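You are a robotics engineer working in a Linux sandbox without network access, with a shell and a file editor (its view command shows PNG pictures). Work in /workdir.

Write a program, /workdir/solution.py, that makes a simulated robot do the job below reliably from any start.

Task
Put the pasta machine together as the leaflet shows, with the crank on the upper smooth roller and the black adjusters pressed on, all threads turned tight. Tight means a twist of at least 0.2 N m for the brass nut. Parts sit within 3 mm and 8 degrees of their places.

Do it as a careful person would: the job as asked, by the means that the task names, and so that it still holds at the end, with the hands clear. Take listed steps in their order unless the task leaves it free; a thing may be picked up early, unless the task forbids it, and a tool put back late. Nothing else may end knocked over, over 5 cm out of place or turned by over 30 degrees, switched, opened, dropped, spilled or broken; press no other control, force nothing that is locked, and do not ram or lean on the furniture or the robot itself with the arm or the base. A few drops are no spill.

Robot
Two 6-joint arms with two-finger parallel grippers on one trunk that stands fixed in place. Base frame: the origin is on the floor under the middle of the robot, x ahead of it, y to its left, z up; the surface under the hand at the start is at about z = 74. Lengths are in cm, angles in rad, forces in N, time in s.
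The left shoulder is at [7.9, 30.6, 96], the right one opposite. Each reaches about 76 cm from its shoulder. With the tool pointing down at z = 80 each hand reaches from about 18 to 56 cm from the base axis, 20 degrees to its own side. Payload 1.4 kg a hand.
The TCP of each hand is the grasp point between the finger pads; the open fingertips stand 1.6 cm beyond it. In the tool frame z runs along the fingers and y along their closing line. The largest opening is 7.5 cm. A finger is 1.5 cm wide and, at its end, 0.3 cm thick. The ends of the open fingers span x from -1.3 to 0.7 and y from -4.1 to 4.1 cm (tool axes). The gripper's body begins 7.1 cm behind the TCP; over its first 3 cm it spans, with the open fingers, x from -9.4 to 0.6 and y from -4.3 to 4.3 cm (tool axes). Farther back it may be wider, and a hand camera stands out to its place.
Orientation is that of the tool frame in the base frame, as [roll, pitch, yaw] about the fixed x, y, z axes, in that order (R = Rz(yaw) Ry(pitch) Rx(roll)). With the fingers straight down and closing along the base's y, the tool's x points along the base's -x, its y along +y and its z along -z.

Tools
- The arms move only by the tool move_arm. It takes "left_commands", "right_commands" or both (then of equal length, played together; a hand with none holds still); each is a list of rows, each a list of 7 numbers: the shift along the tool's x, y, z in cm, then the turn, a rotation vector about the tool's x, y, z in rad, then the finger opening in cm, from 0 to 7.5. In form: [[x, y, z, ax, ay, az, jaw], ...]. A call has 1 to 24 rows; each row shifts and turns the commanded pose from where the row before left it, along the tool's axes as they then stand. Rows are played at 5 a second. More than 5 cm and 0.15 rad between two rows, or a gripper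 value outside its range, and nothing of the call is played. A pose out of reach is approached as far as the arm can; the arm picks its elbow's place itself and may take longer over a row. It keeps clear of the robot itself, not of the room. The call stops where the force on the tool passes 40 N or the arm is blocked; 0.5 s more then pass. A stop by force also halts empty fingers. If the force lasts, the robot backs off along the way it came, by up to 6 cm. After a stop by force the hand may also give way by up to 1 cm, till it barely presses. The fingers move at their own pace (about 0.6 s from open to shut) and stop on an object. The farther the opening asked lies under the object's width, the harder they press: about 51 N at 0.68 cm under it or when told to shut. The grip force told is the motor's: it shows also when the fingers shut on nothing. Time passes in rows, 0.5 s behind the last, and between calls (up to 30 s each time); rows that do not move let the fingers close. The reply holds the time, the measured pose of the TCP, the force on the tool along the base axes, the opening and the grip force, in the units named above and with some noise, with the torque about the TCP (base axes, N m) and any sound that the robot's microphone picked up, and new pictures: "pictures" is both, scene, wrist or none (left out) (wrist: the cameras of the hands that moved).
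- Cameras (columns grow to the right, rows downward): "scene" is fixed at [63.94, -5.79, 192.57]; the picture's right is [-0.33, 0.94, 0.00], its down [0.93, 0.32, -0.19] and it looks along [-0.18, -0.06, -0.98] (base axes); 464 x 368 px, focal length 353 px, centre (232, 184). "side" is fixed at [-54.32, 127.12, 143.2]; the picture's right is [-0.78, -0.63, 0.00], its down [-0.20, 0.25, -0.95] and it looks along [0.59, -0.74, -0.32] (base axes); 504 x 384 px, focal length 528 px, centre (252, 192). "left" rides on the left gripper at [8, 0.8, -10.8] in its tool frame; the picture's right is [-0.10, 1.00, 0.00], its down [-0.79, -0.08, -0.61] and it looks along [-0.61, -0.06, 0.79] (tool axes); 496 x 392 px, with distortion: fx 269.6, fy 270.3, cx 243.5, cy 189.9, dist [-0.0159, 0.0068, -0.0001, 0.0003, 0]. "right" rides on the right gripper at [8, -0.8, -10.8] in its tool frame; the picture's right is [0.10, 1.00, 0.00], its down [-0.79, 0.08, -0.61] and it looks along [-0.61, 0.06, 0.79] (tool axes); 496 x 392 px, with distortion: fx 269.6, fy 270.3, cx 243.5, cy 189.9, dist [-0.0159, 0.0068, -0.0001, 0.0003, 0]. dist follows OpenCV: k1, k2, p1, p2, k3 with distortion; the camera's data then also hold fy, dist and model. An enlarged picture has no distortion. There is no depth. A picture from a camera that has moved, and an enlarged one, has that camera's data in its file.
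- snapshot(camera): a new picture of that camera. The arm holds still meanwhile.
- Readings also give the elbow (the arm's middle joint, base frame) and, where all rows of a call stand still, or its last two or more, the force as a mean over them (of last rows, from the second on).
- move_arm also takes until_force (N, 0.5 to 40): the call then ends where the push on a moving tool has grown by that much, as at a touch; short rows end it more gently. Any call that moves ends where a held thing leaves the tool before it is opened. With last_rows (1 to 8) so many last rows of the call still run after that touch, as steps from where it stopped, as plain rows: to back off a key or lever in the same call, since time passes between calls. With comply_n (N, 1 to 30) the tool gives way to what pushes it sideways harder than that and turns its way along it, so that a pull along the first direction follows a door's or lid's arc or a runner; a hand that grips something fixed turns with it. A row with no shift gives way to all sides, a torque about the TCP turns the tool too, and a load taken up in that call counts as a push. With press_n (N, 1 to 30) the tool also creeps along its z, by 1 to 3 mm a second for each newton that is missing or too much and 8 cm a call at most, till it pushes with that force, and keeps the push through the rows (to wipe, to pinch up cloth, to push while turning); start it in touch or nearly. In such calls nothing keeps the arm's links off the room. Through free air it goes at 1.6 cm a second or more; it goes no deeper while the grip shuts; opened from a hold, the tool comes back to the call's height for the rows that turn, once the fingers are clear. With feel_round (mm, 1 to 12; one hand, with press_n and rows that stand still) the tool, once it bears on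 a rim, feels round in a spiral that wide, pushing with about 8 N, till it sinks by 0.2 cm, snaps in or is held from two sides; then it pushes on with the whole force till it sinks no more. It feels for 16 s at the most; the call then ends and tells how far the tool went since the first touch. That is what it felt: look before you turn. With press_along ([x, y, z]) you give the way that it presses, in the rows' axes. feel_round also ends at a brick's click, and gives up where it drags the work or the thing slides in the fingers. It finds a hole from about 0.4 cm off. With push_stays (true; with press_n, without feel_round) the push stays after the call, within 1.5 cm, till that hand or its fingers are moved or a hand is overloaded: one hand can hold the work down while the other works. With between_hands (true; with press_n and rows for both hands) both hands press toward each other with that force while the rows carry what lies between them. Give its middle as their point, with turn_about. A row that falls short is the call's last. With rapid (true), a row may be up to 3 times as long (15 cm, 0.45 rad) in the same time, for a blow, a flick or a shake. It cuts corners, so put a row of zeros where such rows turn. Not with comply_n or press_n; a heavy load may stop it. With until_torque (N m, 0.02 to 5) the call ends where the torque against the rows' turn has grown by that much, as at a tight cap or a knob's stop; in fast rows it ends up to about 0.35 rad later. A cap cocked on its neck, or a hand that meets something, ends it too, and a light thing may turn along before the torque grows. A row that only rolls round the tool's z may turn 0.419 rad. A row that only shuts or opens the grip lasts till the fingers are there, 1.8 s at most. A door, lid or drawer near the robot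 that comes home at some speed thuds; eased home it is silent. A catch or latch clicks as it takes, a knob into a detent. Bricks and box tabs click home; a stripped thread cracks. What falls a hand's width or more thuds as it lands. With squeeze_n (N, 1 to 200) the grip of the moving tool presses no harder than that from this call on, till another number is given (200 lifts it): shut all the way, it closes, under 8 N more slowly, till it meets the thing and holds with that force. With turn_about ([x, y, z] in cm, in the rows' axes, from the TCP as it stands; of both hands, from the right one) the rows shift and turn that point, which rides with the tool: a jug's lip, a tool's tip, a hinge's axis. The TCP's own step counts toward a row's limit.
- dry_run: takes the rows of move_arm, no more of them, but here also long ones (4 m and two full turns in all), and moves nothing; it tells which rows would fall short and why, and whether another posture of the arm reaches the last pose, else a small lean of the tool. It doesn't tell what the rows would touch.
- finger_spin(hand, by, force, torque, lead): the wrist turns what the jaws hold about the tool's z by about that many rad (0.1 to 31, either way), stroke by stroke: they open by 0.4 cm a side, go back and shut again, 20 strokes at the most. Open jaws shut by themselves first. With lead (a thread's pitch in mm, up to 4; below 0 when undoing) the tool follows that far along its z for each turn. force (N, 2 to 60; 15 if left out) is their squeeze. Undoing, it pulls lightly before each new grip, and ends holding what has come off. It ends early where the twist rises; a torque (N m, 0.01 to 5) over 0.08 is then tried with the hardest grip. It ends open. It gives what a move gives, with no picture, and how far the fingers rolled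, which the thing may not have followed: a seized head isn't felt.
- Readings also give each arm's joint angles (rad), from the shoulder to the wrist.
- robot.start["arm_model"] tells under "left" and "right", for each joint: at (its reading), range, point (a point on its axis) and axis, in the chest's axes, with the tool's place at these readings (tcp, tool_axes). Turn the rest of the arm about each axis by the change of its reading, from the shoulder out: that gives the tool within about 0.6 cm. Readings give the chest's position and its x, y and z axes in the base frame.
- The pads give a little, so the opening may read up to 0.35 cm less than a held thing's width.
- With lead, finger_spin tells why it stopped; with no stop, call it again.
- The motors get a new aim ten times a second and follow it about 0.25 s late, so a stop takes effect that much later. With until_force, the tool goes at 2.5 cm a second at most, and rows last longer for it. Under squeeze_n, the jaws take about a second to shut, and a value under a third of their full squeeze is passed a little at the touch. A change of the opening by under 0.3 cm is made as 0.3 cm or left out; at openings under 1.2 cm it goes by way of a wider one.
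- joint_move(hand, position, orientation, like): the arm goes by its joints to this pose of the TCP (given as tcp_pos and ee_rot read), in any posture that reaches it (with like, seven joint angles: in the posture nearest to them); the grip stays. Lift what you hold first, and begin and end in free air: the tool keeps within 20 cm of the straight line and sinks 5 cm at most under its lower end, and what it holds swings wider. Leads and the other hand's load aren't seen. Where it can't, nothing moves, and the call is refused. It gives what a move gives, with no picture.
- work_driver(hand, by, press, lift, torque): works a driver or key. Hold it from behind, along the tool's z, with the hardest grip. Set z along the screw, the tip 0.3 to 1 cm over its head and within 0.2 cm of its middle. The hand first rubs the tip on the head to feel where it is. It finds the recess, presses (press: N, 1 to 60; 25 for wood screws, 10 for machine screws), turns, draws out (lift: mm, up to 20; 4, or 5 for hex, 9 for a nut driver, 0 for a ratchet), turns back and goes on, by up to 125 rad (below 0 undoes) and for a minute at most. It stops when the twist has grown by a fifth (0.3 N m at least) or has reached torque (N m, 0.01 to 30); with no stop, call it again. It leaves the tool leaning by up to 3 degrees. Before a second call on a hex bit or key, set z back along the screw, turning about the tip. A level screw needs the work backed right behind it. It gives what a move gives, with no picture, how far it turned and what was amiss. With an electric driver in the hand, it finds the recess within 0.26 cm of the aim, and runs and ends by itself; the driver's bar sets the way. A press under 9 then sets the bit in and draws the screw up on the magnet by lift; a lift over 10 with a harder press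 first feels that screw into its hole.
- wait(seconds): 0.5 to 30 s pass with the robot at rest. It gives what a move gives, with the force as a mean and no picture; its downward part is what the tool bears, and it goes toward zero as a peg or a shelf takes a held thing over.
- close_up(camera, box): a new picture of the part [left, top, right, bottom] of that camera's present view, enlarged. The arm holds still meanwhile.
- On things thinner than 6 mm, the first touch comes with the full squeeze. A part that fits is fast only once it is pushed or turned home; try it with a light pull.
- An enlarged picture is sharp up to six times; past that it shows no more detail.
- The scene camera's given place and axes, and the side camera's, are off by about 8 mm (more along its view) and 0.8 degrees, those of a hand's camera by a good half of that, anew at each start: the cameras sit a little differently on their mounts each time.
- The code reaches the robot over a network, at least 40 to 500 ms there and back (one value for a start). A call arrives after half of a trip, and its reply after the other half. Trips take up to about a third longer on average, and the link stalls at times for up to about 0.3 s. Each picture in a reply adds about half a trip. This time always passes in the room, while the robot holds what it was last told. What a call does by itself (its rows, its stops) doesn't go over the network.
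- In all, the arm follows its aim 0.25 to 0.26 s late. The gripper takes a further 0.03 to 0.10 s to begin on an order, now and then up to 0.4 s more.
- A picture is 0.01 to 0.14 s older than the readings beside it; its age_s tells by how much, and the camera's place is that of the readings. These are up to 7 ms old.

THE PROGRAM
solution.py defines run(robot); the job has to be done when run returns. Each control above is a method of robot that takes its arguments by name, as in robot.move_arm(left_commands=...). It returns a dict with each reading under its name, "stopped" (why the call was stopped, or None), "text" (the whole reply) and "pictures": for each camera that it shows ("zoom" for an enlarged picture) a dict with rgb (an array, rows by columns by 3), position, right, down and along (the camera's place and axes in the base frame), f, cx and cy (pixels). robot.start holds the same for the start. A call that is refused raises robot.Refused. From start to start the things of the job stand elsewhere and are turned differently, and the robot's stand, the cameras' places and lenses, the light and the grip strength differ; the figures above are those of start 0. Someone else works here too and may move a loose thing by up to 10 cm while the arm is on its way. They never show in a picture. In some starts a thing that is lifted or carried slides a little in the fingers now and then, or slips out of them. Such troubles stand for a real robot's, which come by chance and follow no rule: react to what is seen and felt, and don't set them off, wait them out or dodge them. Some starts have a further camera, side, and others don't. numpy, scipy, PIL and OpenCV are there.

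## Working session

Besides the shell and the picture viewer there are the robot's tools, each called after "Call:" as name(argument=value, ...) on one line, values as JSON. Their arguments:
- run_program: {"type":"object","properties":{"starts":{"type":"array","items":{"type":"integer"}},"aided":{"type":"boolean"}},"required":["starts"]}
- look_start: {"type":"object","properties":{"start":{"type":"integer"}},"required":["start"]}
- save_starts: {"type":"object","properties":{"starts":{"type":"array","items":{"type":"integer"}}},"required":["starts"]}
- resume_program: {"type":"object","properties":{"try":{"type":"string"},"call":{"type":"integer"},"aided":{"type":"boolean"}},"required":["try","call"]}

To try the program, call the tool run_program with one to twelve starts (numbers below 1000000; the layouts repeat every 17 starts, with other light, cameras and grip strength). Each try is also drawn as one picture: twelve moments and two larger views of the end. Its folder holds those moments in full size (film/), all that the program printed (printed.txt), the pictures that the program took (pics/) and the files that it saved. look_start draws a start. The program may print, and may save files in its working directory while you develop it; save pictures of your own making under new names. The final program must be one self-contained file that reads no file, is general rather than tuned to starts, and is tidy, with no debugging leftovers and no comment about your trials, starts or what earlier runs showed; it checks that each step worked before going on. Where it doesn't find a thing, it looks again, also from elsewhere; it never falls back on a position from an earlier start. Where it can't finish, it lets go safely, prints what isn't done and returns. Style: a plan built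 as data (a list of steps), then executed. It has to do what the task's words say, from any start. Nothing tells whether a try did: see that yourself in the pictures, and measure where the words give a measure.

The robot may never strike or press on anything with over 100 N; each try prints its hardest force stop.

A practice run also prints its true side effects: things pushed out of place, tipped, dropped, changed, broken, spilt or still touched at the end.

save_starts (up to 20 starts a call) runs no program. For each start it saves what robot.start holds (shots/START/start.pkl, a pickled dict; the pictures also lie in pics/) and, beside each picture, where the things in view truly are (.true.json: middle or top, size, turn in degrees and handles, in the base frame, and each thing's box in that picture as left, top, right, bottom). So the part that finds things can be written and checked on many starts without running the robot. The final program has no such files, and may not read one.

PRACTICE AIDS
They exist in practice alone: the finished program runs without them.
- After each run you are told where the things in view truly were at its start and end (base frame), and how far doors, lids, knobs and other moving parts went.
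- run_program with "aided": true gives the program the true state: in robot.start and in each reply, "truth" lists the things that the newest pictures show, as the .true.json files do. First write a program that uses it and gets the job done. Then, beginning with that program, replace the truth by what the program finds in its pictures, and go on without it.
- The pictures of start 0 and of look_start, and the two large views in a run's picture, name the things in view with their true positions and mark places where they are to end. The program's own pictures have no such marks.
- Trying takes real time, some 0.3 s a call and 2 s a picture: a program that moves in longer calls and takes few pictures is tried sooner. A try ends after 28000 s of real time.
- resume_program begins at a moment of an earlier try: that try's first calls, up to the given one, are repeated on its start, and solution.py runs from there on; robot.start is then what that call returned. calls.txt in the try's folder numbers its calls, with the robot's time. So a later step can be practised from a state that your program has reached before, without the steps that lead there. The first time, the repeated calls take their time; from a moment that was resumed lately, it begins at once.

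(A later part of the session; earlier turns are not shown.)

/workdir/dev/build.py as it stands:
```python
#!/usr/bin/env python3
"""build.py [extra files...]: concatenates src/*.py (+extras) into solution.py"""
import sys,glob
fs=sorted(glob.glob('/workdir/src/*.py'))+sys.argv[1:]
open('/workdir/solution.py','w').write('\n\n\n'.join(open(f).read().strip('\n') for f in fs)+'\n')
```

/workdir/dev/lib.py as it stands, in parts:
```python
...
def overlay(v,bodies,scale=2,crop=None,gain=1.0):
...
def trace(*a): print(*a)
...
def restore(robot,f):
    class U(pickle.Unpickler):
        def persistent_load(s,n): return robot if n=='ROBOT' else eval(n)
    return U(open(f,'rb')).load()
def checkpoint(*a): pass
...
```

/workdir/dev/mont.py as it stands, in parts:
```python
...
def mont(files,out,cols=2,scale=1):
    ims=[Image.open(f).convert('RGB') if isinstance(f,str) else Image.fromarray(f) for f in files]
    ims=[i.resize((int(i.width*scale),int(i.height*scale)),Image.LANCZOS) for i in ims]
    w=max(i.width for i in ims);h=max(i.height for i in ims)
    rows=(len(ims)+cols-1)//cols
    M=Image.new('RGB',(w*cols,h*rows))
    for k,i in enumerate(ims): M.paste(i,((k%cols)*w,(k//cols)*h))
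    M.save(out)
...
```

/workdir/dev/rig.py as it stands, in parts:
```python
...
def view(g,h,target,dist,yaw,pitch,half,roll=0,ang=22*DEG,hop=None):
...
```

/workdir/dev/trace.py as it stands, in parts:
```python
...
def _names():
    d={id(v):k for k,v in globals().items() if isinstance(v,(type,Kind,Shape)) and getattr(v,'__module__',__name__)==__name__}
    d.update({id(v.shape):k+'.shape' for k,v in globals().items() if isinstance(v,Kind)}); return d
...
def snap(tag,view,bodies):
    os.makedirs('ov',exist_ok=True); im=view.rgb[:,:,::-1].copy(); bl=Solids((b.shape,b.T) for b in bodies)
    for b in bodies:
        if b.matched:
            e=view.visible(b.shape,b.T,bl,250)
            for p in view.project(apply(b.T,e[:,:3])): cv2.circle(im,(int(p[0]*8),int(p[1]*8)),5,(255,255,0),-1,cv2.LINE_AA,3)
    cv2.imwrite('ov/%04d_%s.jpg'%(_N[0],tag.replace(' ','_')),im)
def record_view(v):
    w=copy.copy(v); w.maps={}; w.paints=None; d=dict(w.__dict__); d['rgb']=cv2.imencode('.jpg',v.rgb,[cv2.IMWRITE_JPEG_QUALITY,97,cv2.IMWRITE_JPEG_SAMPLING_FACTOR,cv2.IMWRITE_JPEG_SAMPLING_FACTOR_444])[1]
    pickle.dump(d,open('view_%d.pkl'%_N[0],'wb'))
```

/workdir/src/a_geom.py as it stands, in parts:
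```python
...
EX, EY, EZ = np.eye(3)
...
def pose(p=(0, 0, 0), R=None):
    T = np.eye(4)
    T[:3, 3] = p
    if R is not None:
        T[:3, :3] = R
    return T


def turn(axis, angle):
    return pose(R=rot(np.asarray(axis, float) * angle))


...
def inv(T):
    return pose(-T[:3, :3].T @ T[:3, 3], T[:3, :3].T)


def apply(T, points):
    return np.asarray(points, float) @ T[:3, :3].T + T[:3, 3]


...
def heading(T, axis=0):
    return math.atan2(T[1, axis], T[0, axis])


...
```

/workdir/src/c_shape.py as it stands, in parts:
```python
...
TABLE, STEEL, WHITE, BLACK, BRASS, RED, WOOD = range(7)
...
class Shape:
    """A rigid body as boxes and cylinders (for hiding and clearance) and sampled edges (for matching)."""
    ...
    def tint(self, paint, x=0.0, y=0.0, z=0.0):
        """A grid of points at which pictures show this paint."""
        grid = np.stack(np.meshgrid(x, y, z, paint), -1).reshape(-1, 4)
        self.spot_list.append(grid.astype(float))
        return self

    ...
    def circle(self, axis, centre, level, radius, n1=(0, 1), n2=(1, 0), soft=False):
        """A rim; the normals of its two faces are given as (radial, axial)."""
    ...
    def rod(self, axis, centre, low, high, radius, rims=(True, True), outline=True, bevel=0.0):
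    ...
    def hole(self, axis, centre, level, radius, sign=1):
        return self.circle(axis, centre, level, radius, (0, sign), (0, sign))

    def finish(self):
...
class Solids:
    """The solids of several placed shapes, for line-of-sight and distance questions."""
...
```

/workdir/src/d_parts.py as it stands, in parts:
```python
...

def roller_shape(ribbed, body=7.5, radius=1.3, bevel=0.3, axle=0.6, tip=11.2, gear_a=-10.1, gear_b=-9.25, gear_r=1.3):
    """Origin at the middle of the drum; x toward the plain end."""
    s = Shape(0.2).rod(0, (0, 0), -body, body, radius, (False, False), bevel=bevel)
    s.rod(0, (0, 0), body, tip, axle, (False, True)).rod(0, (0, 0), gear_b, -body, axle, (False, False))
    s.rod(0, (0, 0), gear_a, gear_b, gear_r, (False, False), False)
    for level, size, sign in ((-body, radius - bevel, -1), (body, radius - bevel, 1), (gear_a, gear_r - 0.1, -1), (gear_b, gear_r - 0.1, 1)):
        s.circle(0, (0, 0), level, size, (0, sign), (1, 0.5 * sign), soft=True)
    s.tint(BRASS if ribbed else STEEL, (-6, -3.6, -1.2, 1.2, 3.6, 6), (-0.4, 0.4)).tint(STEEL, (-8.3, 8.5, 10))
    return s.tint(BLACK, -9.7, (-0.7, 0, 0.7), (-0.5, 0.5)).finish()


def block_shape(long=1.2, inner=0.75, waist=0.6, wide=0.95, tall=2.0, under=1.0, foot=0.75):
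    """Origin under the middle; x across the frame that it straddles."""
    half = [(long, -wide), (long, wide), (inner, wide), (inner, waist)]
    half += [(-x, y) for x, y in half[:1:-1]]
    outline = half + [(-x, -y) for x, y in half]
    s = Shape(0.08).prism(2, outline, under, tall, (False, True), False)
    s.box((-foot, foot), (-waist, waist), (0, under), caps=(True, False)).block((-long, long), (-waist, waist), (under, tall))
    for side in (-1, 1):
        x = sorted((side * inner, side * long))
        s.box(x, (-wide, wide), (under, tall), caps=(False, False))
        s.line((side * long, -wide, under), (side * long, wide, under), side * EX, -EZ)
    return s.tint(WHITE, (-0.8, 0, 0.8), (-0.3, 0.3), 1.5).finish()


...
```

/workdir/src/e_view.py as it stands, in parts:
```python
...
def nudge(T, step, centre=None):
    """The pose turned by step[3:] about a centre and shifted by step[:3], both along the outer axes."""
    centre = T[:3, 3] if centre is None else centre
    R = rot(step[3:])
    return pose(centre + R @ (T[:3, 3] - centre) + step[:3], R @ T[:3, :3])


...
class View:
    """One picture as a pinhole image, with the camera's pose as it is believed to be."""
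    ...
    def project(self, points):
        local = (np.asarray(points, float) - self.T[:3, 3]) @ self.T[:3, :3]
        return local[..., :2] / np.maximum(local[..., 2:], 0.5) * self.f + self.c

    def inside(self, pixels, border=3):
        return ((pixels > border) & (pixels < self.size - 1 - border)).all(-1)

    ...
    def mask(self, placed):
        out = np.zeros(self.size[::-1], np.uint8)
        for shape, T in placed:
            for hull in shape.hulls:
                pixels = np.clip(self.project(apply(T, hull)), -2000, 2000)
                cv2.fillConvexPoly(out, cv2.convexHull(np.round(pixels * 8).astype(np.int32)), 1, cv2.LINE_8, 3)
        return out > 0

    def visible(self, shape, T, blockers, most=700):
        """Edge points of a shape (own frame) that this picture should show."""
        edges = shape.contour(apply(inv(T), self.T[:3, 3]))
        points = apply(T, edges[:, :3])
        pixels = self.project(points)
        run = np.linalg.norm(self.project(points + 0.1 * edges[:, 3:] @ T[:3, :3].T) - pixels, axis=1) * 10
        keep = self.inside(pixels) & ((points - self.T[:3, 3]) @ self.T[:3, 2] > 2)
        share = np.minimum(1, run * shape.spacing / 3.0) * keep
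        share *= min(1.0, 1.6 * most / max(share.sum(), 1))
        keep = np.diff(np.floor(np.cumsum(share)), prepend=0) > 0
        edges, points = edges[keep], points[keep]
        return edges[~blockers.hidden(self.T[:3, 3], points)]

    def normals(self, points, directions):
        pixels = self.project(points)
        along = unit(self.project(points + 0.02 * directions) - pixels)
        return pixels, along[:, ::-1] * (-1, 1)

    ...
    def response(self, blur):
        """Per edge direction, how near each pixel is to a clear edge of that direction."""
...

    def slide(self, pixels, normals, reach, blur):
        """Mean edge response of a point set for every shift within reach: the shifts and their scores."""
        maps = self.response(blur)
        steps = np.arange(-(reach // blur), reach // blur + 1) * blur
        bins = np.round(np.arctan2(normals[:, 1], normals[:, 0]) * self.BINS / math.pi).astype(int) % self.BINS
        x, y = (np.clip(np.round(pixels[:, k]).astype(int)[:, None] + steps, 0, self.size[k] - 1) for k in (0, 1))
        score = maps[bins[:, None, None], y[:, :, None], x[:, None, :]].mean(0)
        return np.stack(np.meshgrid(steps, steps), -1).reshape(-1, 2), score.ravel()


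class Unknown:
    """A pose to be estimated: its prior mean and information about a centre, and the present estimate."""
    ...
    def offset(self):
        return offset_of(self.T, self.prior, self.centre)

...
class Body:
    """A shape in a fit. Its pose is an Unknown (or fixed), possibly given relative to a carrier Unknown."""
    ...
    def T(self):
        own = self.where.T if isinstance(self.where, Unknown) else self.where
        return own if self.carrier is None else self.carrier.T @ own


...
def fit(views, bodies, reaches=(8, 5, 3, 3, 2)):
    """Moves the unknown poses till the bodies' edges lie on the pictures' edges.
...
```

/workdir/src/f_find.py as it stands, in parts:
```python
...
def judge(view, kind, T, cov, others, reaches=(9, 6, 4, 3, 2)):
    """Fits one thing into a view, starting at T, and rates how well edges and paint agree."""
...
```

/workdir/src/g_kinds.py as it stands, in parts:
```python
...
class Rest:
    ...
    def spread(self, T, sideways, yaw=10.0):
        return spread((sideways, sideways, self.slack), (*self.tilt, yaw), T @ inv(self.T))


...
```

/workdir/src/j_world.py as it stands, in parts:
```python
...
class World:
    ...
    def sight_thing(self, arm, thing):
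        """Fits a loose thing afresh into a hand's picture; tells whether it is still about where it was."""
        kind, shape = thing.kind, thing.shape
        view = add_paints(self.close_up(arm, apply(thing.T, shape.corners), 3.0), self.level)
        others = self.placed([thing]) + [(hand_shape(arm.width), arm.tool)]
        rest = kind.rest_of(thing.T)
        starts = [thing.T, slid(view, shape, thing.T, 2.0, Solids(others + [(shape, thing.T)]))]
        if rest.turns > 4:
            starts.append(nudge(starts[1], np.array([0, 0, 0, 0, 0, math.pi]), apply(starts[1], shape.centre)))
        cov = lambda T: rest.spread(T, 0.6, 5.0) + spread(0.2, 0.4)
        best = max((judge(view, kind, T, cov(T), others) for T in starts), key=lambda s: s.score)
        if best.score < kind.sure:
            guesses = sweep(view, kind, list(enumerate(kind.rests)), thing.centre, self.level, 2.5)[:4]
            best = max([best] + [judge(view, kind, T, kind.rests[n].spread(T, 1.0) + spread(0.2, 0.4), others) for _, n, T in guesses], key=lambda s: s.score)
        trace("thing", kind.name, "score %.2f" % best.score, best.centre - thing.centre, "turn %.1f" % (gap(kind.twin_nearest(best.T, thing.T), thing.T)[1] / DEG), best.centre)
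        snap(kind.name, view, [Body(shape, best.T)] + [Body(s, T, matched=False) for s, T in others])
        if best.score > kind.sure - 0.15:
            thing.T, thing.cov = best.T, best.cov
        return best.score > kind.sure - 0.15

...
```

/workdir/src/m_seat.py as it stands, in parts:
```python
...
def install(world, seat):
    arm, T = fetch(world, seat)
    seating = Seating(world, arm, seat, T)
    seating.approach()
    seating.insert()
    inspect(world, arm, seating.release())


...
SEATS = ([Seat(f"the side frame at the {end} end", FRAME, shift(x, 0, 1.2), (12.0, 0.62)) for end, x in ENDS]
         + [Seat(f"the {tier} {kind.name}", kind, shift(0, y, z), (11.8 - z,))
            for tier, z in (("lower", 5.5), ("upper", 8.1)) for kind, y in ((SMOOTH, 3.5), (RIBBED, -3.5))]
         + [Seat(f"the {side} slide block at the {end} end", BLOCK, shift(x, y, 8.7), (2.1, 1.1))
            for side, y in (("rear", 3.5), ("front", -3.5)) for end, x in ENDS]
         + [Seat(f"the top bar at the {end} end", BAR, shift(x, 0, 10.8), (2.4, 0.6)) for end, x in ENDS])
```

```bash
cd /workdir; sed -i 's/s\/(-?)0\\.(\[0-9\])\/\\1.\\2\/g/s\/(^|[^0-9])0\\.([0-9])\/\\1.\\2\/g/' dev/log.sh; cat dev/log.sh; dev/log.sh | tail -42; ls runs/019_start20/ov | tail -12; cat dev/mont.py
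```

```text
#!/bin/bash
# log.sh [grep -v pattern] [n dirs]
cd /workdir/runs; for d in $(ls -d * | tail -${2:-1}); do echo == $d; grep -Ev "${1:- survey }" $d/log.txt | sed -E 's/ p[0-9]+ t/ t/; s/np.float64//g; s/  +/ /g; s/\[ /[/g; s/ \]/]/g; s/(^|[^0-9])0\.([0-9])/\1.\2/g' | cut -c1-220; done
c57 t313 lower 1.8 [-.15 -.04 0.] -> [-.12 .01 1.96] [.21 .06 -.17] [1.1, -.6, -1.5]
c58 t315 lower .0 [-.15 -.04 0.] -> [-.06 .01 .22] [.4 -.3 -.02] [.5, .3, -1.3]
c59 t317 lower -1.3 [-.06 .01 0.] -> [-.06 -0. -.41] [.35 -.41 -.1] [-2.5, 1.8, 7.4]
c63 t321 inspect smooth roller support .60 seen 100 [0. .07 -.08] [0. .12 -.19] sd [.04 .3 .2]
c63 t321 CHECKPOINT the lower smooth roller real 156 cpu 4
c63 t321 ===== the lower ribbed roller
c65 t327 thing ribbed roller score .64 [-.26 .24 .23] turn .3 [36. 38.75 76.42]
c65 t327 pick left ribbed roller off .42 .3 room .83 margin .31
c70 t334 held ribbed roller support .86 seen 122 [-.19 -.03 -0.] [.15 .24 -.04] width 2.55
c72 t340 sight left support .78 seen 318 strain .8 [-.03 -.01 -.03] [.04 .06 -.05]
c72 t340 held ribbed roller support .88 seen 122 [-.02 -0. -.01] [.03 -.01 .06] width 2.55
c75 t345 lower 4.8 [0. 0. 0.] -> [-.16 -.01 4.8] [-.05 -.03 .15] [.1, -.1, -.8]
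c76 t347 lower 1.8 [-.16 -.01 0.] -> [-.09 -.06 1.8] [.14 -.18 .08] [.9, -.1, -1.8]
c77 t348 lower .0 [-.16 -.01 0.] -> [-.09 -.07 -.02] [.2 -.2 -0.] [-.5, .6, -1.1]
c78 t350 lower -1.3 [-.09 -.07 0.] -> [.01 0. -.07] [.51 -.39 -.02] [-3.9, 2.1, 10.9]
c82 t354 inspect ribbed roller support .93 seen 112 [-.03 .07 -.12] [0. -.19 .16] sd [.05 .29 .14]
c82 t354 CHECKPOINT the lower ribbed roller real 196 cpu 6
c82 t354 ===== the upper smooth roller
c85 t363 thing smooth roller score .79 [.01 .43 -1.06] turn .7 [61.9 47.89 75.07]
c85 t363 pick left smooth roller off 1.13 .7 room -.33 margin .51
c87 t365 thing smooth roller score .71 [.38 .31 .01] turn .4 [62.27 48.2 75.08]
c87 t365 pick left smooth roller off .49 .4 room .40 margin .79
c93 t374 held smooth roller support .93 seen 88 [-.04 -.07 -.05] [.6 .7 -.33] width 2.52
c96 t382 held smooth roller support .96 seen 87 [0. 0. 0.] [-.04 -.1 -.01] width 2.52
c98 t386 put smooth roller [-.25 .03 -.39]
c103 t392 thing smooth roller score .69 [-1.96 2.07 -1.12] turn .2 [56.79 18.6 74.29]
c103 t392 pick left smooth roller off 3.06 .2 room -.77 margin .64
c103 t392 Traceback (most recent call last):
 File "solution.py", line 2356, in run
 try: main(Counted(robot))
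 ~~~~^^^^^^^^^^^^^^^^
 File "solution.py", line 2374, in main
 trace('=====',seat.name); install(world,seat); checkpoint(world,seat.name)
 ~~~~~~~^^^^^^^^^^^^
 File "solution.py", line 2180, in install
 arm, T = fetch(world, seat)
 ~~~~~^^^^^^^^^^^^^
 File "solution.py", line 2070, in fetch
 raise Trouble(f"no hand can get at a {seat.kind.name}")
<run_path>.Trouble: no hand can get at a smooth roller

c103 t392 END real 233 cpu 10
0054_machine.jpg
0063_inspect.jpg
0065_ribbed_roller.jpg
0070_held.jpg
0072_held.jpg
0072_machine.jpg
0082_inspect.jpg
0085_smooth_roller.jpg
0087_smooth_roller.jpg
0093_held.jpg
0096_held.jpg
0103_smooth_roller.jpg
import sys
from PIL import Image
def mont(files,out,cols=2,scale=1):
    ims=[Image.open(f).convert('RGB') if isinstance(f,str) else Image.fromarray(f) for f in files]
    ims=[i.resize((int(i.width*scale),int(i.height*scale)),Image.LANCZOS) for i in ims]
    w=max(i.width for i in ims);h=max(i.height for i in ims)
    rows=(len(ims)+cols-1)//cols
    M=Image.new('RGB',(w*cols,h*rows))
    for k,i in enumerate(ims): M.paste(i,((k%cols)*w,(k//cols)*h))
    M.save(out)
if __name__=='__main__':
    mont(sys.argv[4:],sys.argv[1],int(sys.argv[2]),float(sys.argv[3]))
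```

```bash
cd /workdir; d=runs/019_start20/ov; python3 dev/mont.py /tmp/m.png 2 1 $d/0085_smooth_roller.jpg $d/0087_smooth_roller.jpg $d/0096_held.jpg $d/0103_smooth_roller.jpg; ls shots | head -50 | tr '\n' ' '; python3 - <<'E'
import json,glob
f=sorted(glob.glob('/workdir/shots/3/pics/*scene*.true.json'))
print(f)
d=json.load(open(f[0]))
for t in (d if isinstance(d,list) else d.get('things',d)): print(json.dumps(t)[:200])
E
```

```text
0 1 10 1001 11 12 13 14 15 16 17 18 2 3 34 35 4 5 6 7 8 9 ['/workdir/shots/3/pics/000_scene.true.json']
{"name": "machine base", "centre": [57.3, 5.9, 80.6], "size": [24.4, 15.0, 13.2], "yaw": -92.0, "tilt": 0, "foot_top_z": [74.0, 87.3], "box": [208, 151, 301, 225]}
{"name": "smooth roller", "centre": [44.0, 38.6, 76.6], "size": [21.3, 2.6, 2.6], "yaw": -85.0, "tilt": 0, "foot_top_z": [75.3, 77.9], "box": [109, 166, 172, 193]}
{"name": "ribbed roller", "centre": [50.5, 39.1, 76.6], "size": [21.3, 2.6, 2.6], "yaw": -85.0, "tilt": 0, "foot_top_z": [75.3, 77.9], "box": [115, 148, 180, 175]}
{"name": "smooth roller", "centre": [63.4, 46.7, 75.5], "size": [21.3, 2.6, 2.6], "yaw": 43.0, "tilt": 2, "foot_top_z": [73.9, 77.1], "box": [137, 93, 159, 151]}
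{"name": "ribbed roller", "centre": [37.5, 38.0, 76.6], "size": [21.3, 2.6, 2.6], "yaw": -85.0, "tilt": 0, "foot_top_z": [75.3, 77.9], "box": [103, 187, 164, 213]}
{"name": "slide block", "centre": [40.6, 24.5, 75.0], "size": [2.4, 1.9, 2.0], "yaw": -6.0, "tilt": 0, "foot_top_z": [74.0, 76.0], "box": [171, 205, 181, 215]}
{"name": "slide block", "centre": [45.8, 10.5, 75.0], "size": [2.4, 1.9, 2.0], "yaw": -22.0, "tilt": 0, "foot_top_z": [74.0, 76.0], "box": [220, 208, 230, 218]}
{"name": "side frame", "centre": [60.2, -20.1, 79.9], "size": [1.4, 13.2, 10.2], "yaw": -93.0, "tilt": 0, "foot_top_z": [74.8, 85.0], "box": [338, 183, 354, 206]}
{"name": "top bar", "centre": [43.3, -20.8, 76.3], "size": [1.6, 13.2, 2.2], "yaw": -88.0, "tilt": 0, "foot_top_z": [75.2, 77.4], "box": [309, 275, 317, 286]}
{"name": "slide block", "centre": [44.4, -9.0, 75.0], "size": [2.4, 1.9, 2.0], "yaw": 2.0, "tilt": 0, "foot_top_z": [74.0, 76.0], "box": [278, 239, 287, 249]}
{"name": "slide block", "centre": [44.4, 19.4, 75.0], "size": [2.4, 1.9, 2.0], "yaw": -94.0, "tilt": 0, "foot_top_z": [74.0, 76.0], "box": [191, 201, 201, 210]}
{"name": "side frame", "centre": [59.9, -27.0, 79.9], "size": [1.4, 13.2, 10.2], "yaw": -93.0, "tilt": 0, "foot_top_z": [74.8, 85.0], "box": [353, 194, 377, 235]}
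{"name": "top bar", "centre": [41.9, -26.8, 76.3], "size": [1.6, 13.2, 2.2], "yaw": -103.0, "tilt": 0, "foot_top_z": [75.2, 77.4]}
{"name": "gear guard", "centre": [66.6, 26.5, 79.4], "size": [3.2, 11.6, 10.8], "yaw": 119.0, "tilt": 0, "foot_top_z": [74.0, 84.8], "box": [200, 109, 213, 155]}
{"name": "crank handle", "centre": [40.8, 1.5, 75.0], "size": [8.0, 2.0, 7.5], "yaw": -90.0, "tilt": 90, "foot_top_z": [74.0, 76.0], "box": [228, 228, 262, 251]}
{"name": "brass nut", "centre": [56.2, -12.5, 74.9], "size": [2.5, 2.5, 1.9], "yaw": -134.0, "tilt": 0, "foot_top_z": [74.0, 75.9], "box": [305, 210, 313, 219]}
```

View /tmp/m.png

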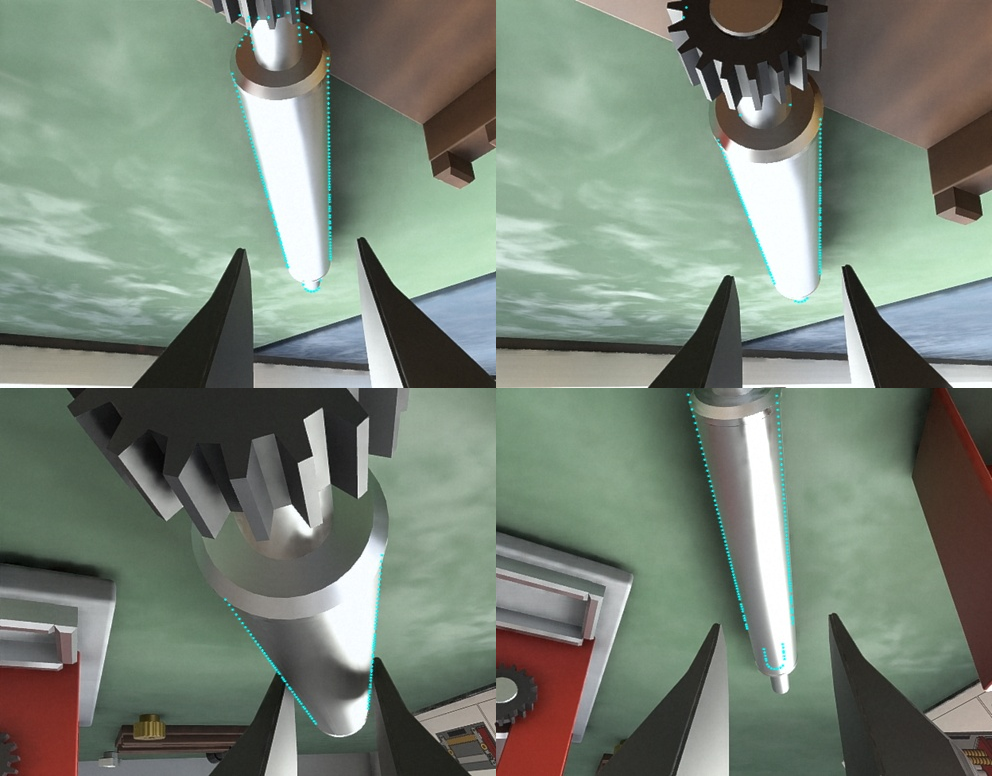

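```bash
cd /workdir; python3 - <<'E'
import re
p='src/d_parts.py'; s=open(p).read()
old=s[s.index('def roller_shape'):s.index('def block_shape')]
new='''def roller_shape(ribbed, body=7.5, radius=1.3, bevel=0.3, axle=0.6, tip=11.2, gear_a=-10.1, gear_b=-9.25, gear_r=1.3):
    """Origin at the middle of the drum; x toward the plain end."""
    s = Shape(0.2).rod(0, (0, 0), -body, body, radius, bevel=bevel)
    s.rod(0, (0, 0), body, tip, axle, (False, True)).rod(0, (0, 0), gear_b, -body, axle, (False, False))
    s.rod(0, (0, 0), gear_a, gear_b, gear_r, (False, False), False).hole(0, (0, 0), gear_a, axle, -1)
    for level, sign in ((gear_a, -1), (gear_b, 1)):
        s.circle(0, (0, 0), level, gear_r - 0.1, (0, sign), (1, 0.5 * sign), soft=True)
    s.tint(BRASS if ribbed else STEEL, (-6, -3.6, -1.2, 1.2, 3.6, 6), (-0.4, 0.4)).tint(STEEL, (-8.3, 8.5, 10))
    return s.tint(BLACK, -9.7, (-0.7, 0, 0.7), (-0.5, 0.5)).finish()


'''
open(p,'w').write(s.replace(old,new))
p='src/j_world.py'; s=open(p).read()
s=s.replace('''        cov = lambda T: rest.spread(T, 0.6, 5.0) + spread(0.2, 0.4)
        best = max((judge(view, kind, T, cov(T), others) for T in starts), key=lambda s: s.score)''','''        cov = thing.cov + spread((0.5, 0.5, 0.2), (0.4, 0.4, 4.0))
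        best = max((judge(view, kind, T, cov, others) for T in starts), key=lambda s: s.score)''')
open(p,'w').write(s)
p='dev/trace.py'; s=open(p).read()
s=s.replace("    cv2.imwrite('ov/%04d_%s.jpg'%(_N[0],tag.replace(' ','_')),im)\n","""    cv2.imwrite('ov/%04d_%s.jpg'%(_N[0],tag.replace(' ','_')),im)
    names=_names()
    pickle.dump(dict(rgb=cv2.imencode('.jpg',view.rgb,[cv2.IMWRITE_JPEG_QUALITY,96,cv2.IMWRITE_JPEG_SAMPLING_FACTOR,cv2.IMWRITE_JPEG_SAMPLING_FACTOR_444])[1],f=view.f,c=view.c,size=view.size,T=view.T,
        bodies=[(names.get(id(b.shape)) or b.shape.solid_list,b.T,b.matched) for b in bodies]),open('ov/%04d_%s.pkl'%(_N[0],tag.replace(' ','_')),'wb'))
""")
open(p,'w').write(s)
E
cat dev/lib.py | head -90
cat > /tmp/x.py <<'E'
def main(robot):
    world=restore(robot,'/workdir/runs/019_start20/state_82.pkl')
    for seat in SEATS[4:]:
        trace('=====',seat.name); install(world,seat); checkpoint(world,seat.name)
E
python3 dev/build.py dev/trace.py /tmp/x.py; df -h /workdir | tail -1; du -sh runs
```

```text
import glob,pickle,json,sys,os
for _f in sorted(glob.glob('/workdir/src/*.py')):
    exec(compile(open(_f).read(),_f,'exec'),globals())
np.set_printoptions(precision=3,suppress=True,linewidth=170)
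from mont import mont
from PIL import Image
def start(s): return pickle.load(open(f'/workdir/shots/{s}/start.pkl','rb'))
def truth(s):
    T={}
    for f in glob.glob(f'/workdir/shots/{s%17}/pics/*.true.json'):
        for t in json.load(open(f))['things']: T[(t['name'],tuple(t['centre']))]=t
    return [T[k] for k in sorted(T)]
def loadpic(f):
    d=json.load(open(f[:-4]+'.json')); d['rgb']=np.array(Image.open(f).convert('RGB')); return d
def overlay(v,bodies,scale=2,crop=None,gain=1.0):
    im=cv2.resize(np.clip(v.rgb*float(gain),0,255).astype(np.uint8),None,fx=scale,fy=scale,interpolation=cv2.INTER_CUBIC)
    bl=Solids((b.shape,b.T) for b in bodies)
    for b in bodies:
        if not b.matched: continue
        e=v.visible(b.shape,b.T,bl,most=3000)
        for p in (v.project(apply(b.T,e[:,:3]))+.5)*scale-.5:
            cv2.circle(im,(int(p[0]*8),int(p[1]*8)),8,(0,255,255),-1,cv2.LINE_AA,3)
    return im
def rectify(v,T,xr,yr,ppc=40,gain=1.0,grid=1):
    """plane z=0 of T; x to the right, y up"""
    xs=np.arange(xr[0],xr[1],1/ppc); ys=np.arange(yr[1],yr[0],-1/ppc)
    P=np.stack([*np.meshgrid(xs,ys),np.zeros((len(ys),len(xs)))],-1)
    im=cv2.remap(np.clip(v.rgb*float(gain),0,255).astype(np.uint8),v.project(apply(T,P)).astype(np.float32),None,cv2.INTER_CUBIC)
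    o=im.copy()
    for x in np.arange(math.ceil(xr[0]),xr[1],grid):
        u=int(round((x-xr[0])*ppc)); cv2.line(o,(u,0),(u,im.shape[0]),(0,255,255),1); cv2.putText(im,'%g'%x,(u+2,12),0,.4,(255,255,0))
    for y in np.arange(math.ceil(yr[0]),yr[1],grid):
        u=int(round((yr[1]-y)*ppc)); cv2.line(o,(0,u),(im.shape[1],u),(0,255,255),1); cv2.putText(im,'%g'%y,(2,u-2),0,.4,(255,255,0))
    return cv2.addWeighted(im,.75,o,.25,0)
def save(im,f='/tmp/a.png'): Image.fromarray(im).save(f)
import inspect
from scipy.spatial import cKDTree
pz=lambda x,y,z,a: pose((x,y,z),rot(EZ*a*DEG))
def coarse(v,bodies,reach=130,blur=5,rolls=(-4,-2,0,2,4),depths=(-1.5,0,1.5),top=5,sd=(1,3)):
    T0=v.T; c=[]; bl=Solids((b.shape,b.T) for b in bodies)
    for ro in rolls:
        for dz in depths:
            v.T=T0@pose((0,0,dz),rot(EZ*ro*DEG)); P=[];N=[]
            for b in bodies:
                e=v.visible(b.shape,b.T,bl,150); p,n=v.normals(apply(b.T,e[:,:3]),e[:,3:]@b.T[:3,:3].T); P.append(p);N.append(n)
            sh,sc=v.slide(np.vstack(P),np.vstack(N),reach,blur); k=sc.argmax(); m=np.vstack(P).mean(0)
            a,b_=unit(v.rays(m)),unit(v.rays(m+sh[k])); c.append((sc[k],nudge(v.T,np.r_[0,0,0,np.cross(b_,a)])))
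    best=None
    for s,T in sorted(c,key=lambda x:-x[0])[:top]:
        v.T=T; cam=Unknown(T0,spread(*sd)); cam.T=T; fit([(v,cam)],bodies,(12,8,6,4,3,3,2)); su=np.mean([b.support for b in bodies])
        if best is None or su>best[0]: best=(su,cam)
    v.T=best[1].T; return best
def dimfit(make,items,free=None,fixed=(),iters=8,sd=0.3,init={},**kw):
    """items: (view,cam,T)"""
    th={k:p.default for k,p in inspect.signature(make).parameters.items() if isinstance(p.default,float)}; th.update(init)
    free=[k for k in (free or th) if k not in fixed]; th0=dict(th)
    for it in range(iters):
        S=make(**th,**kw); SS=[make(**{**th,k:th[k]+1e-4},**kw) for k in free]; n=len(free); N=n+6*len(items)
        H=np.zeros((N,N)); g=np.zeros(N); H[:n,:n]=np.eye(n)/sd**2; g[:n]=-np.array([th[k]-th0[k] for k in free])/sd**2
        reach=[10,8,8,6,5,4,3,3,3,3,3,3][it]
        for i,(v,cam,T) in enumerate(items):
            b=Body(S,T); e=v.visible(S,T,Solids([(S,T)]),2000); eye=apply(inv(T),v.T[:3,3])
            r,c,J=edge_rows(v,cam,b,e,reach,[cam]); px,nr=v.normals(apply(T,e[:,:3]),e[:,3:]@T[:3,:3].T)
            A=np.zeros((len(e),N)); A[:,n+6*i:n+6*i+6]=J
            for j,S2 in enumerate(SS):
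                c2=S2.contour(eye); d,ix=cKDTree(c2).query(e); A[:,j]=((v.project(apply(T,c2[ix,:3]))-px)*nr).sum(1)/1e-4*(d<1e-3)
            w=c/(1+(r/(reach*.5))**2)**2/4; H+=A.T@(A*w[:,None]); g+=A.T@(w*r); s=slice(n+6*i,n+6*i+6); H[s,s]+=cam.info; g[s]-=cam.info@cam.offset
        st=np.linalg.solve(H,g); cov=np.linalg.inv(H)
        for j,k in enumerate(free): th[k]+=st[j]
        for i,(v,cam,T) in enumerate(items): cam.T=nudge(cam.T,st[n+6*i:n+6*i+6],cam.pivot); v.T=cam.T
    print(make.__name__,', '.join('%s=%.2f(%.0f)'%(k,th[k],100*cov[j,j]**.5) for j,k in enumerate(free)))
    return make(**th,**kw)
def true_pose(t):
    """part origin pose from a truth entry (tilt ignored)"""
    T=pz(*t['centre'],t['yaw']); n=t['name']
    if 'base' in n: return T@shift(1.8,0,-6.6)
    if 'roller' in n: return T@shift(-.55)
    return T@shift(0,0,-t['size'][2]/2)
def trace(*a): print(*a)
def record(*a): pass
def recs(d,kind=None):
    out=[]
    with open(d+'/rec.pkl','rb') as f:
        while True:
            try: out.append(pickle.load(f))
            except Exception: break
    return [r[1:] for r in out if r[0]==kind] if kind else out
def restore(robot,f):
    class U(pickle.Unpickler):
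        def persistent_load(s,n): return robot if n=='ROBOT' else eval(n)
/dev/vda        252G  1.9G   80G   3% /
398M	runs
```

Call:
resume_program(try="019_start20", call=207)

```text
start 20: the program ran to its end; ended at 412 s after 33 calls; force stops 0; side effects: pm smooth1 is still touched; picture: runs/020_start20/film.png
truly, at the start (base frame, cm): machine base middle [57.3, 5.9, 80.6], turned -92.0 degrees; smooth roller middle [44.0, 38.6, 76.6], turned -85.0 degrees; ribbed roller middle [50.5, 39.1, 76.6], turned -85.0 degrees; smooth roller middle [63.4, 46.7, 75.5], turned 43.0 degrees; ribbed roller middle [37.5, 38.0, 76.6], turned -85.0 degrees; slide block middle [40.6, 24.5, 75.0], turned -6.0 degrees; slide block middle [45.8, 10.5, 75.0], turned -22.0 degrees; side frame middle [60.2, -20.1, 79.9], turned -93.0 degrees; top bar middle [43.3, -20.8, 76.3], turned -88.0 degrees; slide block middle [44.4, -9.0, 75.0], turned 2.0 degrees; slide block middle [44.4, 19.4, 75.0], turned -94.0 degrees; side frame middle [59.9, -27.0, 79.9], turned -93.0 degrees; top bar middle [41.9, -26.8, 76.3], turned -103.0 degrees; gear guard middle [66.6, 26.5, 79.4], turned 119.0 degrees; crank handle middle [40.8, 1.5, 75.0], turned -90.0 degrees; brass nut middle [56.2, -12.5, 74.9], turned -134.0 degrees
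truly, at the end (base frame, cm): machine base middle [45.2, 1.8, 80.6], turned -94.0 degrees; smooth roller middle [48.6, -0.9, 79.5], turned -93.0 degrees; ribbed roller middle [50.5, 39.1, 76.6], turned -85.0 degrees; smooth roller middle [48.5, -3.7, 84.7], turned -95.0 degrees; ribbed roller middle [41.6, -0.2, 79.5], turned -93.0 degrees; slide block middle [40.6, 24.5, 75.0], turned -6.0 degrees; slide block middle [48.2, 24.9, 75.0], turned 149.0 degrees; side frame middle [45.6, 8.3, 80.3], turned -94.0 degrees; top bar middle [43.3, -20.8, 76.3], turned -88.0 degrees; slide block middle [53.1, -41.2, 75.0], turned -61.0 degrees; slide block middle [44.4, 19.4, 75.0], turned -94.0 degrees; side frame middle [44.6, -8.3, 80.3], turned -94.0 degrees; top bar middle [41.9, -26.8, 76.3], turned -103.0 degrees; gear guard middle [66.6, 26.5, 79.4], turned 119.0 degrees; crank handle middle [42.3, -45.5, 75.0], turned 150.0 degrees; brass nut middle [56.2, -12.5, 74.9], turned -134.0 degrees
CRASH
```

```bash
cd /workdir; dev/log.sh | tail -42; ls runs/020_start20/ov/*.jpg
```

```text
== 020_start20
c0 t0 ===== the upper smooth roller
c3 t363 thing smooth roller score .62 [-.46 .09 -1.17] turn .6 [61.43 47.55 74.95]
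c3 t363 pick left smooth roller off 1.27 .6 room -.46 margin .61
c5 t365 thing smooth roller score .70 [.78 .61 -.13] turn .1 [62.21 48.15 74.82]
c5 t365 pick left smooth roller off .99 .1 room .23 margin .27
c10 t374 held smooth roller support .62 seen 211 [.16 -.07 -.23] [.47 1.47 -.46] width 2.55
c13 t381 held smooth roller support .56 seen 213 [0. -0. -.07] [-.02 .31 -.13] width 2.55
c15 t384 put smooth roller [-.57 .17 -.63]
c20 t391 thing smooth roller score .52 [-1.1 1.58 .57] turn 1.2 [57.33 18.24 76.05]
c20 t391 pick left smooth roller off 2.01 1.2 room 1.01 margin .59
c22 t393 thing smooth roller score .47 [-.64 1.06 .31] turn .5 [56.69 19.3 76.35]
c22 t393 pick left smooth roller off 1.27 .5 room .94 margin .67
c27 t401 held smooth roller support .28 seen 160 [.09 .02 .15] [-.33 1.61 -.65] width 2.52
c27 t401 POOR VIEW OF HELD
c29 t405 sight left support .84 seen 246 strain 1.7 [-.02 .06 -.04] [.12 .1 -.02]
c29 t405 held smooth roller support .37 seen 155 [-0. -.02 -0.] [-.15 .08 -.53] width 2.52
c32 t410 lower 2.2 [0. 0. 0.] -> [.26 .23 2.72] [.7 -.68 -.05] [-.4, -.5, 4.2]
c33 t412 lower .0 [.26 .23 0.] -> [.28 .25 2.7] [.89 -.7 -.02] [-1.4, 3.3, 11.4]
c33 t412 Traceback (most recent call last):
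 File "solution.py", line 2356, in run
 try: main(Counted(robot))
 ~~~~^^^^^^^^^^^^^^^^
 File "solution.py", line 2377, in main
 trace('=====',seat.name); install(world,seat); checkpoint(world,seat.name)
 ~~~~~~~^^^^^^^^^^^^
 File "solution.py", line 2183, in install
 seating.insert()
 ~~~~~~~~~~~~~~^^
 File "solution.py", line 2153, in insert
 raise Trouble(f"{self.seat.name} jams")
<run_path>.Trouble: the upper smooth roller jams

c33 t412 END real 191 cpu 6
runs/020_start20/ov/0003_smooth_roller.jpg
runs/020_start20/ov/0005_smooth_roller.jpg
runs/020_start20/ov/0010_held.jpg
runs/020_start20/ov/0013_held.jpg
runs/020_start20/ov/0020_smooth_roller.jpg
runs/020_start20/ov/0022_smooth_roller.jpg
runs/020_start20/ov/0027_held.jpg
runs/020_start20/ov/0029_held.jpg
runs/020_start20/ov/0029_machine.jpg
```

```bash
cd /workdir; d=runs/020_start20/ov; python3 dev/mont.py /tmp/m.png 3 0.85 $d/0003_smooth_roller.jpg $d/0005_smooth_roller.jpg $d/0010_held.jpg $d/0020_smooth_roller.jpg $d/0022_smooth_roller.jpg $d/0027_held.jpg
```

```text
(no output)
```

View /tmp/m.png

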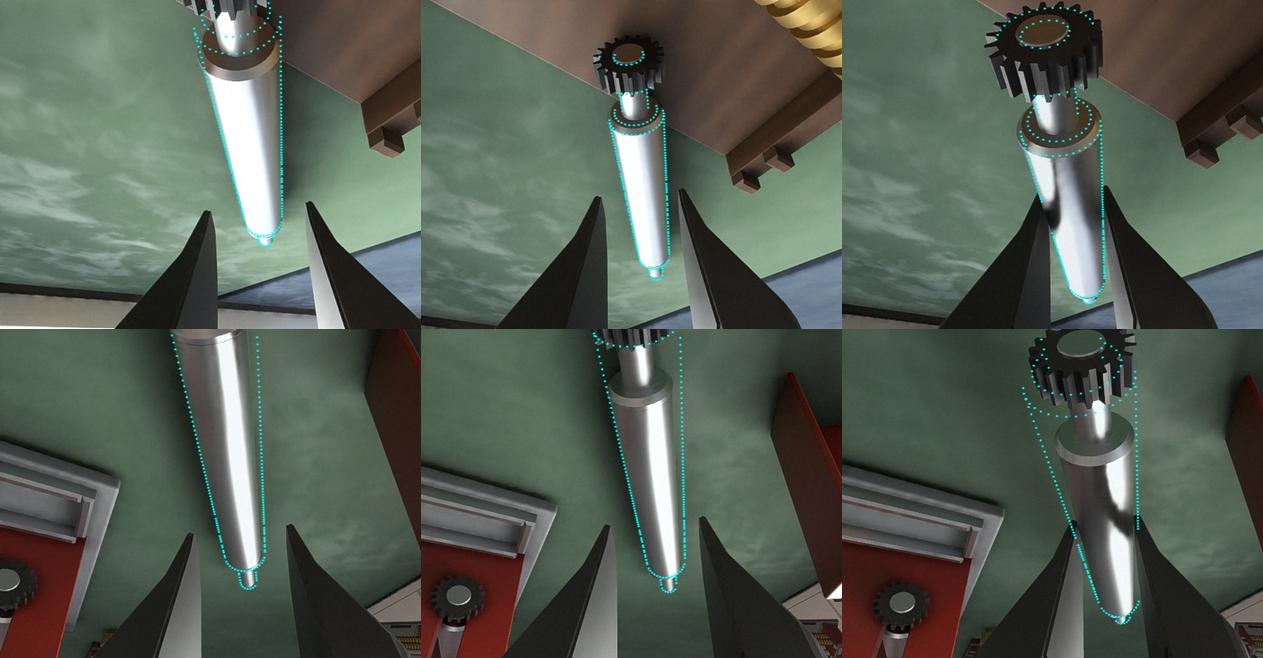

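```bash
cd /workdir; python3 - <<'E'
p='src/e_view.py'; s=open(p).read()
s=s.replace('''    def visible(self, shape, T, blockers, most=700):''','''    def visible(self, shape, T, blockers, most=700, border=3):''')
s=s.replace('''        keep = self.inside(pixels) & ((points''','''        keep = self.inside(pixels, border) & ((points''')
s=s.replace('''    def slide(self, pixels, normals, reach, blur):
        """Mean edge response of a point set for every shift within reach: the shifts and their scores."""
        maps = self.response(blur)
        steps = np.arange(-(reach // blur), reach // blur + 1) * blur
        bins = np.round(np.arctan2(normals[:, 1], normals[:, 0]) * self.BINS / math.pi).astype(int) % self.BINS
        x, y = (np.clip(np.round(pixels[:, k]).astype(int)[:, None] + steps, 0, self.size[k] - 1) for k in (0, 1))
        score = maps[bins[:, None, None], y[:, :, None], x[:, None, :]].mean(0)
''','''    def bins(self, normals):
        return np.round(np.arctan2(normals[:, 1], normals[:, 0]) * self.BINS / math.pi).astype(int) % self.BINS

    def slide(self, pixels, normals, reach, blur):
        """Mean edge response of a point set for every shift within reach: the shifts and their scores."""
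        steps = np.arange(-(reach // blur), reach // blur + 1) * blur
        x, y = (np.clip(np.round(pixels[:, k]).astype(int)[:, None] + steps, 0, self.size[k] - 1) for k in (0, 1))
        score = self.response(blur)[self.bins(normals)[:, None, None], y[:, :, None], x[:, None, :]].mean(0)
''')
s+='''

def scatter(view, shape, T, cov, centre, others, count=4):
    """Unlike poses, drawn from a prior and bred by how well the edges agree with the picture; the best first."""
    edges = view.visible(shape, T, Solids([(shape, T)]), 100, -80)
    if len(edges) < 10:
        return [T]
    points = apply(T, edges[:, :3])
    bins = view.bins(view.normals(points, edges[:, 3:] @ T[:3, :3].T)[1])
    nearer = [(s, P) for s, P in others if np.linalg.norm(apply(P, s.centre) - view.T[:3, 3]) < np.linalg.norm(centre - view.T[:3, 3]) - s.radius / 3]
    unseen = np.pad(view.mask(nearer)[1:-1, 1:-1], 1, constant_values=True)
    random, root = np.random.default_rng(0), np.linalg.cholesky(cov)
    draws = np.vstack([np.zeros(6), 1.2 * random.standard_normal((2500, 6))])
    for blur, stir in ((6, 0.3), (4, 0.15), (3, 0.08), (2, 0)):
        steps = draws @ root.T
        turned = (points - centre) @ Rotation.from_rotvec(steps[:, 3:]).as_matrix().transpose(0, 2, 1)
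        pixels = view.project(turned + (centre + steps[:, :3])[:, None])
        x, y = np.moveaxis(np.clip(np.round(pixels), 0, view.size - 1).astype(int), 2, 0)
        score = np.where(unseen[y, x], 0.35, view.response(blur)[bins, y, x]).mean(1) - 0.003 * (draws ** 2).sum(1)
        order, kept = np.argsort(-score)[:300], []
        while len(order) and len(kept) < (24 if stir else count):
            kept.append(order[0])
            order = order[np.linalg.norm(pixels[order, ::4] - pixels[order[0], ::4], axis=2).max(1) > 2.5 * blur]
        draws = np.repeat(draws[kept], 50, 0) + stir * random.standard_normal((50 * len(kept), 6)) * random.random((50 * len(kept), 1)) * 1.5
    return [nudge(T, steps[k], centre) for k in kept]
'''
open(p,'w').write(s)
E
cat >> dev/lib.py <<'E'
def loadsnap(f):
    d=pickle.load(open(f,'rb')); v=View.__new__(View); v.rgb=cv2.imdecode(d['rgb'],1); v.f,v.c,v.size,v.T=d['f'],d['c'],d['size'],d['T']; v.stated=v.T; v.maps={}; v.paints=None
    def sh(n):
        if isinstance(n,str): return eval(n)
        s=Shape(); s.solid_list=n; return s.finish()
    return v,[Body(sh(n),T,matched=m) for n,T,m in d['bodies']]
E
cd dev; cat > /tmp/t.py <<'E'
from lib import *
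import time
ims=[];items=[]
for n in ['0003_smooth_roller','0005_smooth_roller','0010_held','0013_held','0020_smooth_roller','0022_smooth_roller','0027_held','0029_held']:
    v,B=loadsnap('/workdir/runs/020_start20/ov/%s.pkl'%n); b=B[0]; T=b.T; others=[(x.shape,x.T) for x in B[1:]]
    cov=spread((1.5,.4,.6),(0.1,2,2),T@inv(pose(R=T[:3,:3]))@turn(EZ,heading(T)))
    t=time.time(); c=apply(T,b.shape.centre); S=scatter(v,b.shape,T,cov,c,others); t1=time.time()-t
    R=[]
    for P in S:
        u=Unknown(T,cov,c); u.T=P; bb=Body(b.shape,u); fit([(v,None)],[bb]+B[1:],(5,4,3,2)); R.append(bb)
    best=max(R,key=lambda r:r.support)
    print(n,'%.2f %.2f'%(t1,time.time()-t),[round(r.support,2) for r in R],best.where.offset[:3],best.T[:3,3])
    ims.append(overlay(v,[best]+B[1:],1)); items.append((v,best.T))
mont(ims,'/tmp/m.png',4,.8); pickle.dump([T for _,T in items],open('/tmp/T.pkl','wb'))
E
python3 - < /tmp/t.py
```

```text
0003_smooth_roller 0.17 0.19 [0.76, 0.77, 0.77, 0.77] [ 0.347  0.324 -0.023] [61.386 47.488 74.931]
0005_smooth_roller 0.15 0.17 [0.78, 0.72, 0.78, 0.78] [ 0.019 -0.001 -0.36 ] [61.832 47.772 74.453]
0010_held 0.16 0.18 [0.67, 0.66, 0.67, 0.71] [-0.208 -0.197  0.162] [61.862 47.552 78.241]
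0013_held 0.16 0.18 [0.63, 0.6, 0.59, 0.57] [-0.106  0.293  0.245] [58.61  17.663 78.018]
0020_smooth_roller 0.16 0.18 [0.76, 0.73, 0.76, 0.71] [ 0.593 -1.484 -1.1  ] [57.642 17.235 74.943]
0022_smooth_roller 0.16 0.18 [0.6, 0.64, 0.65, 0.61] [ 1.445 -2.981 -1.403] [57.854 16.795 74.952]
0027_held 0.16 0.18 [0.63, 0.51, 0.43, 0.54] [ 1.276 -2.363 -1.027] [57.594 17.508 77.865]
0029_held 0.16 0.18 [0.74, 0.65, 0.57, 0.74] [-0.288 -2.665 -0.994] [47.396 -2.195 86.193]
```

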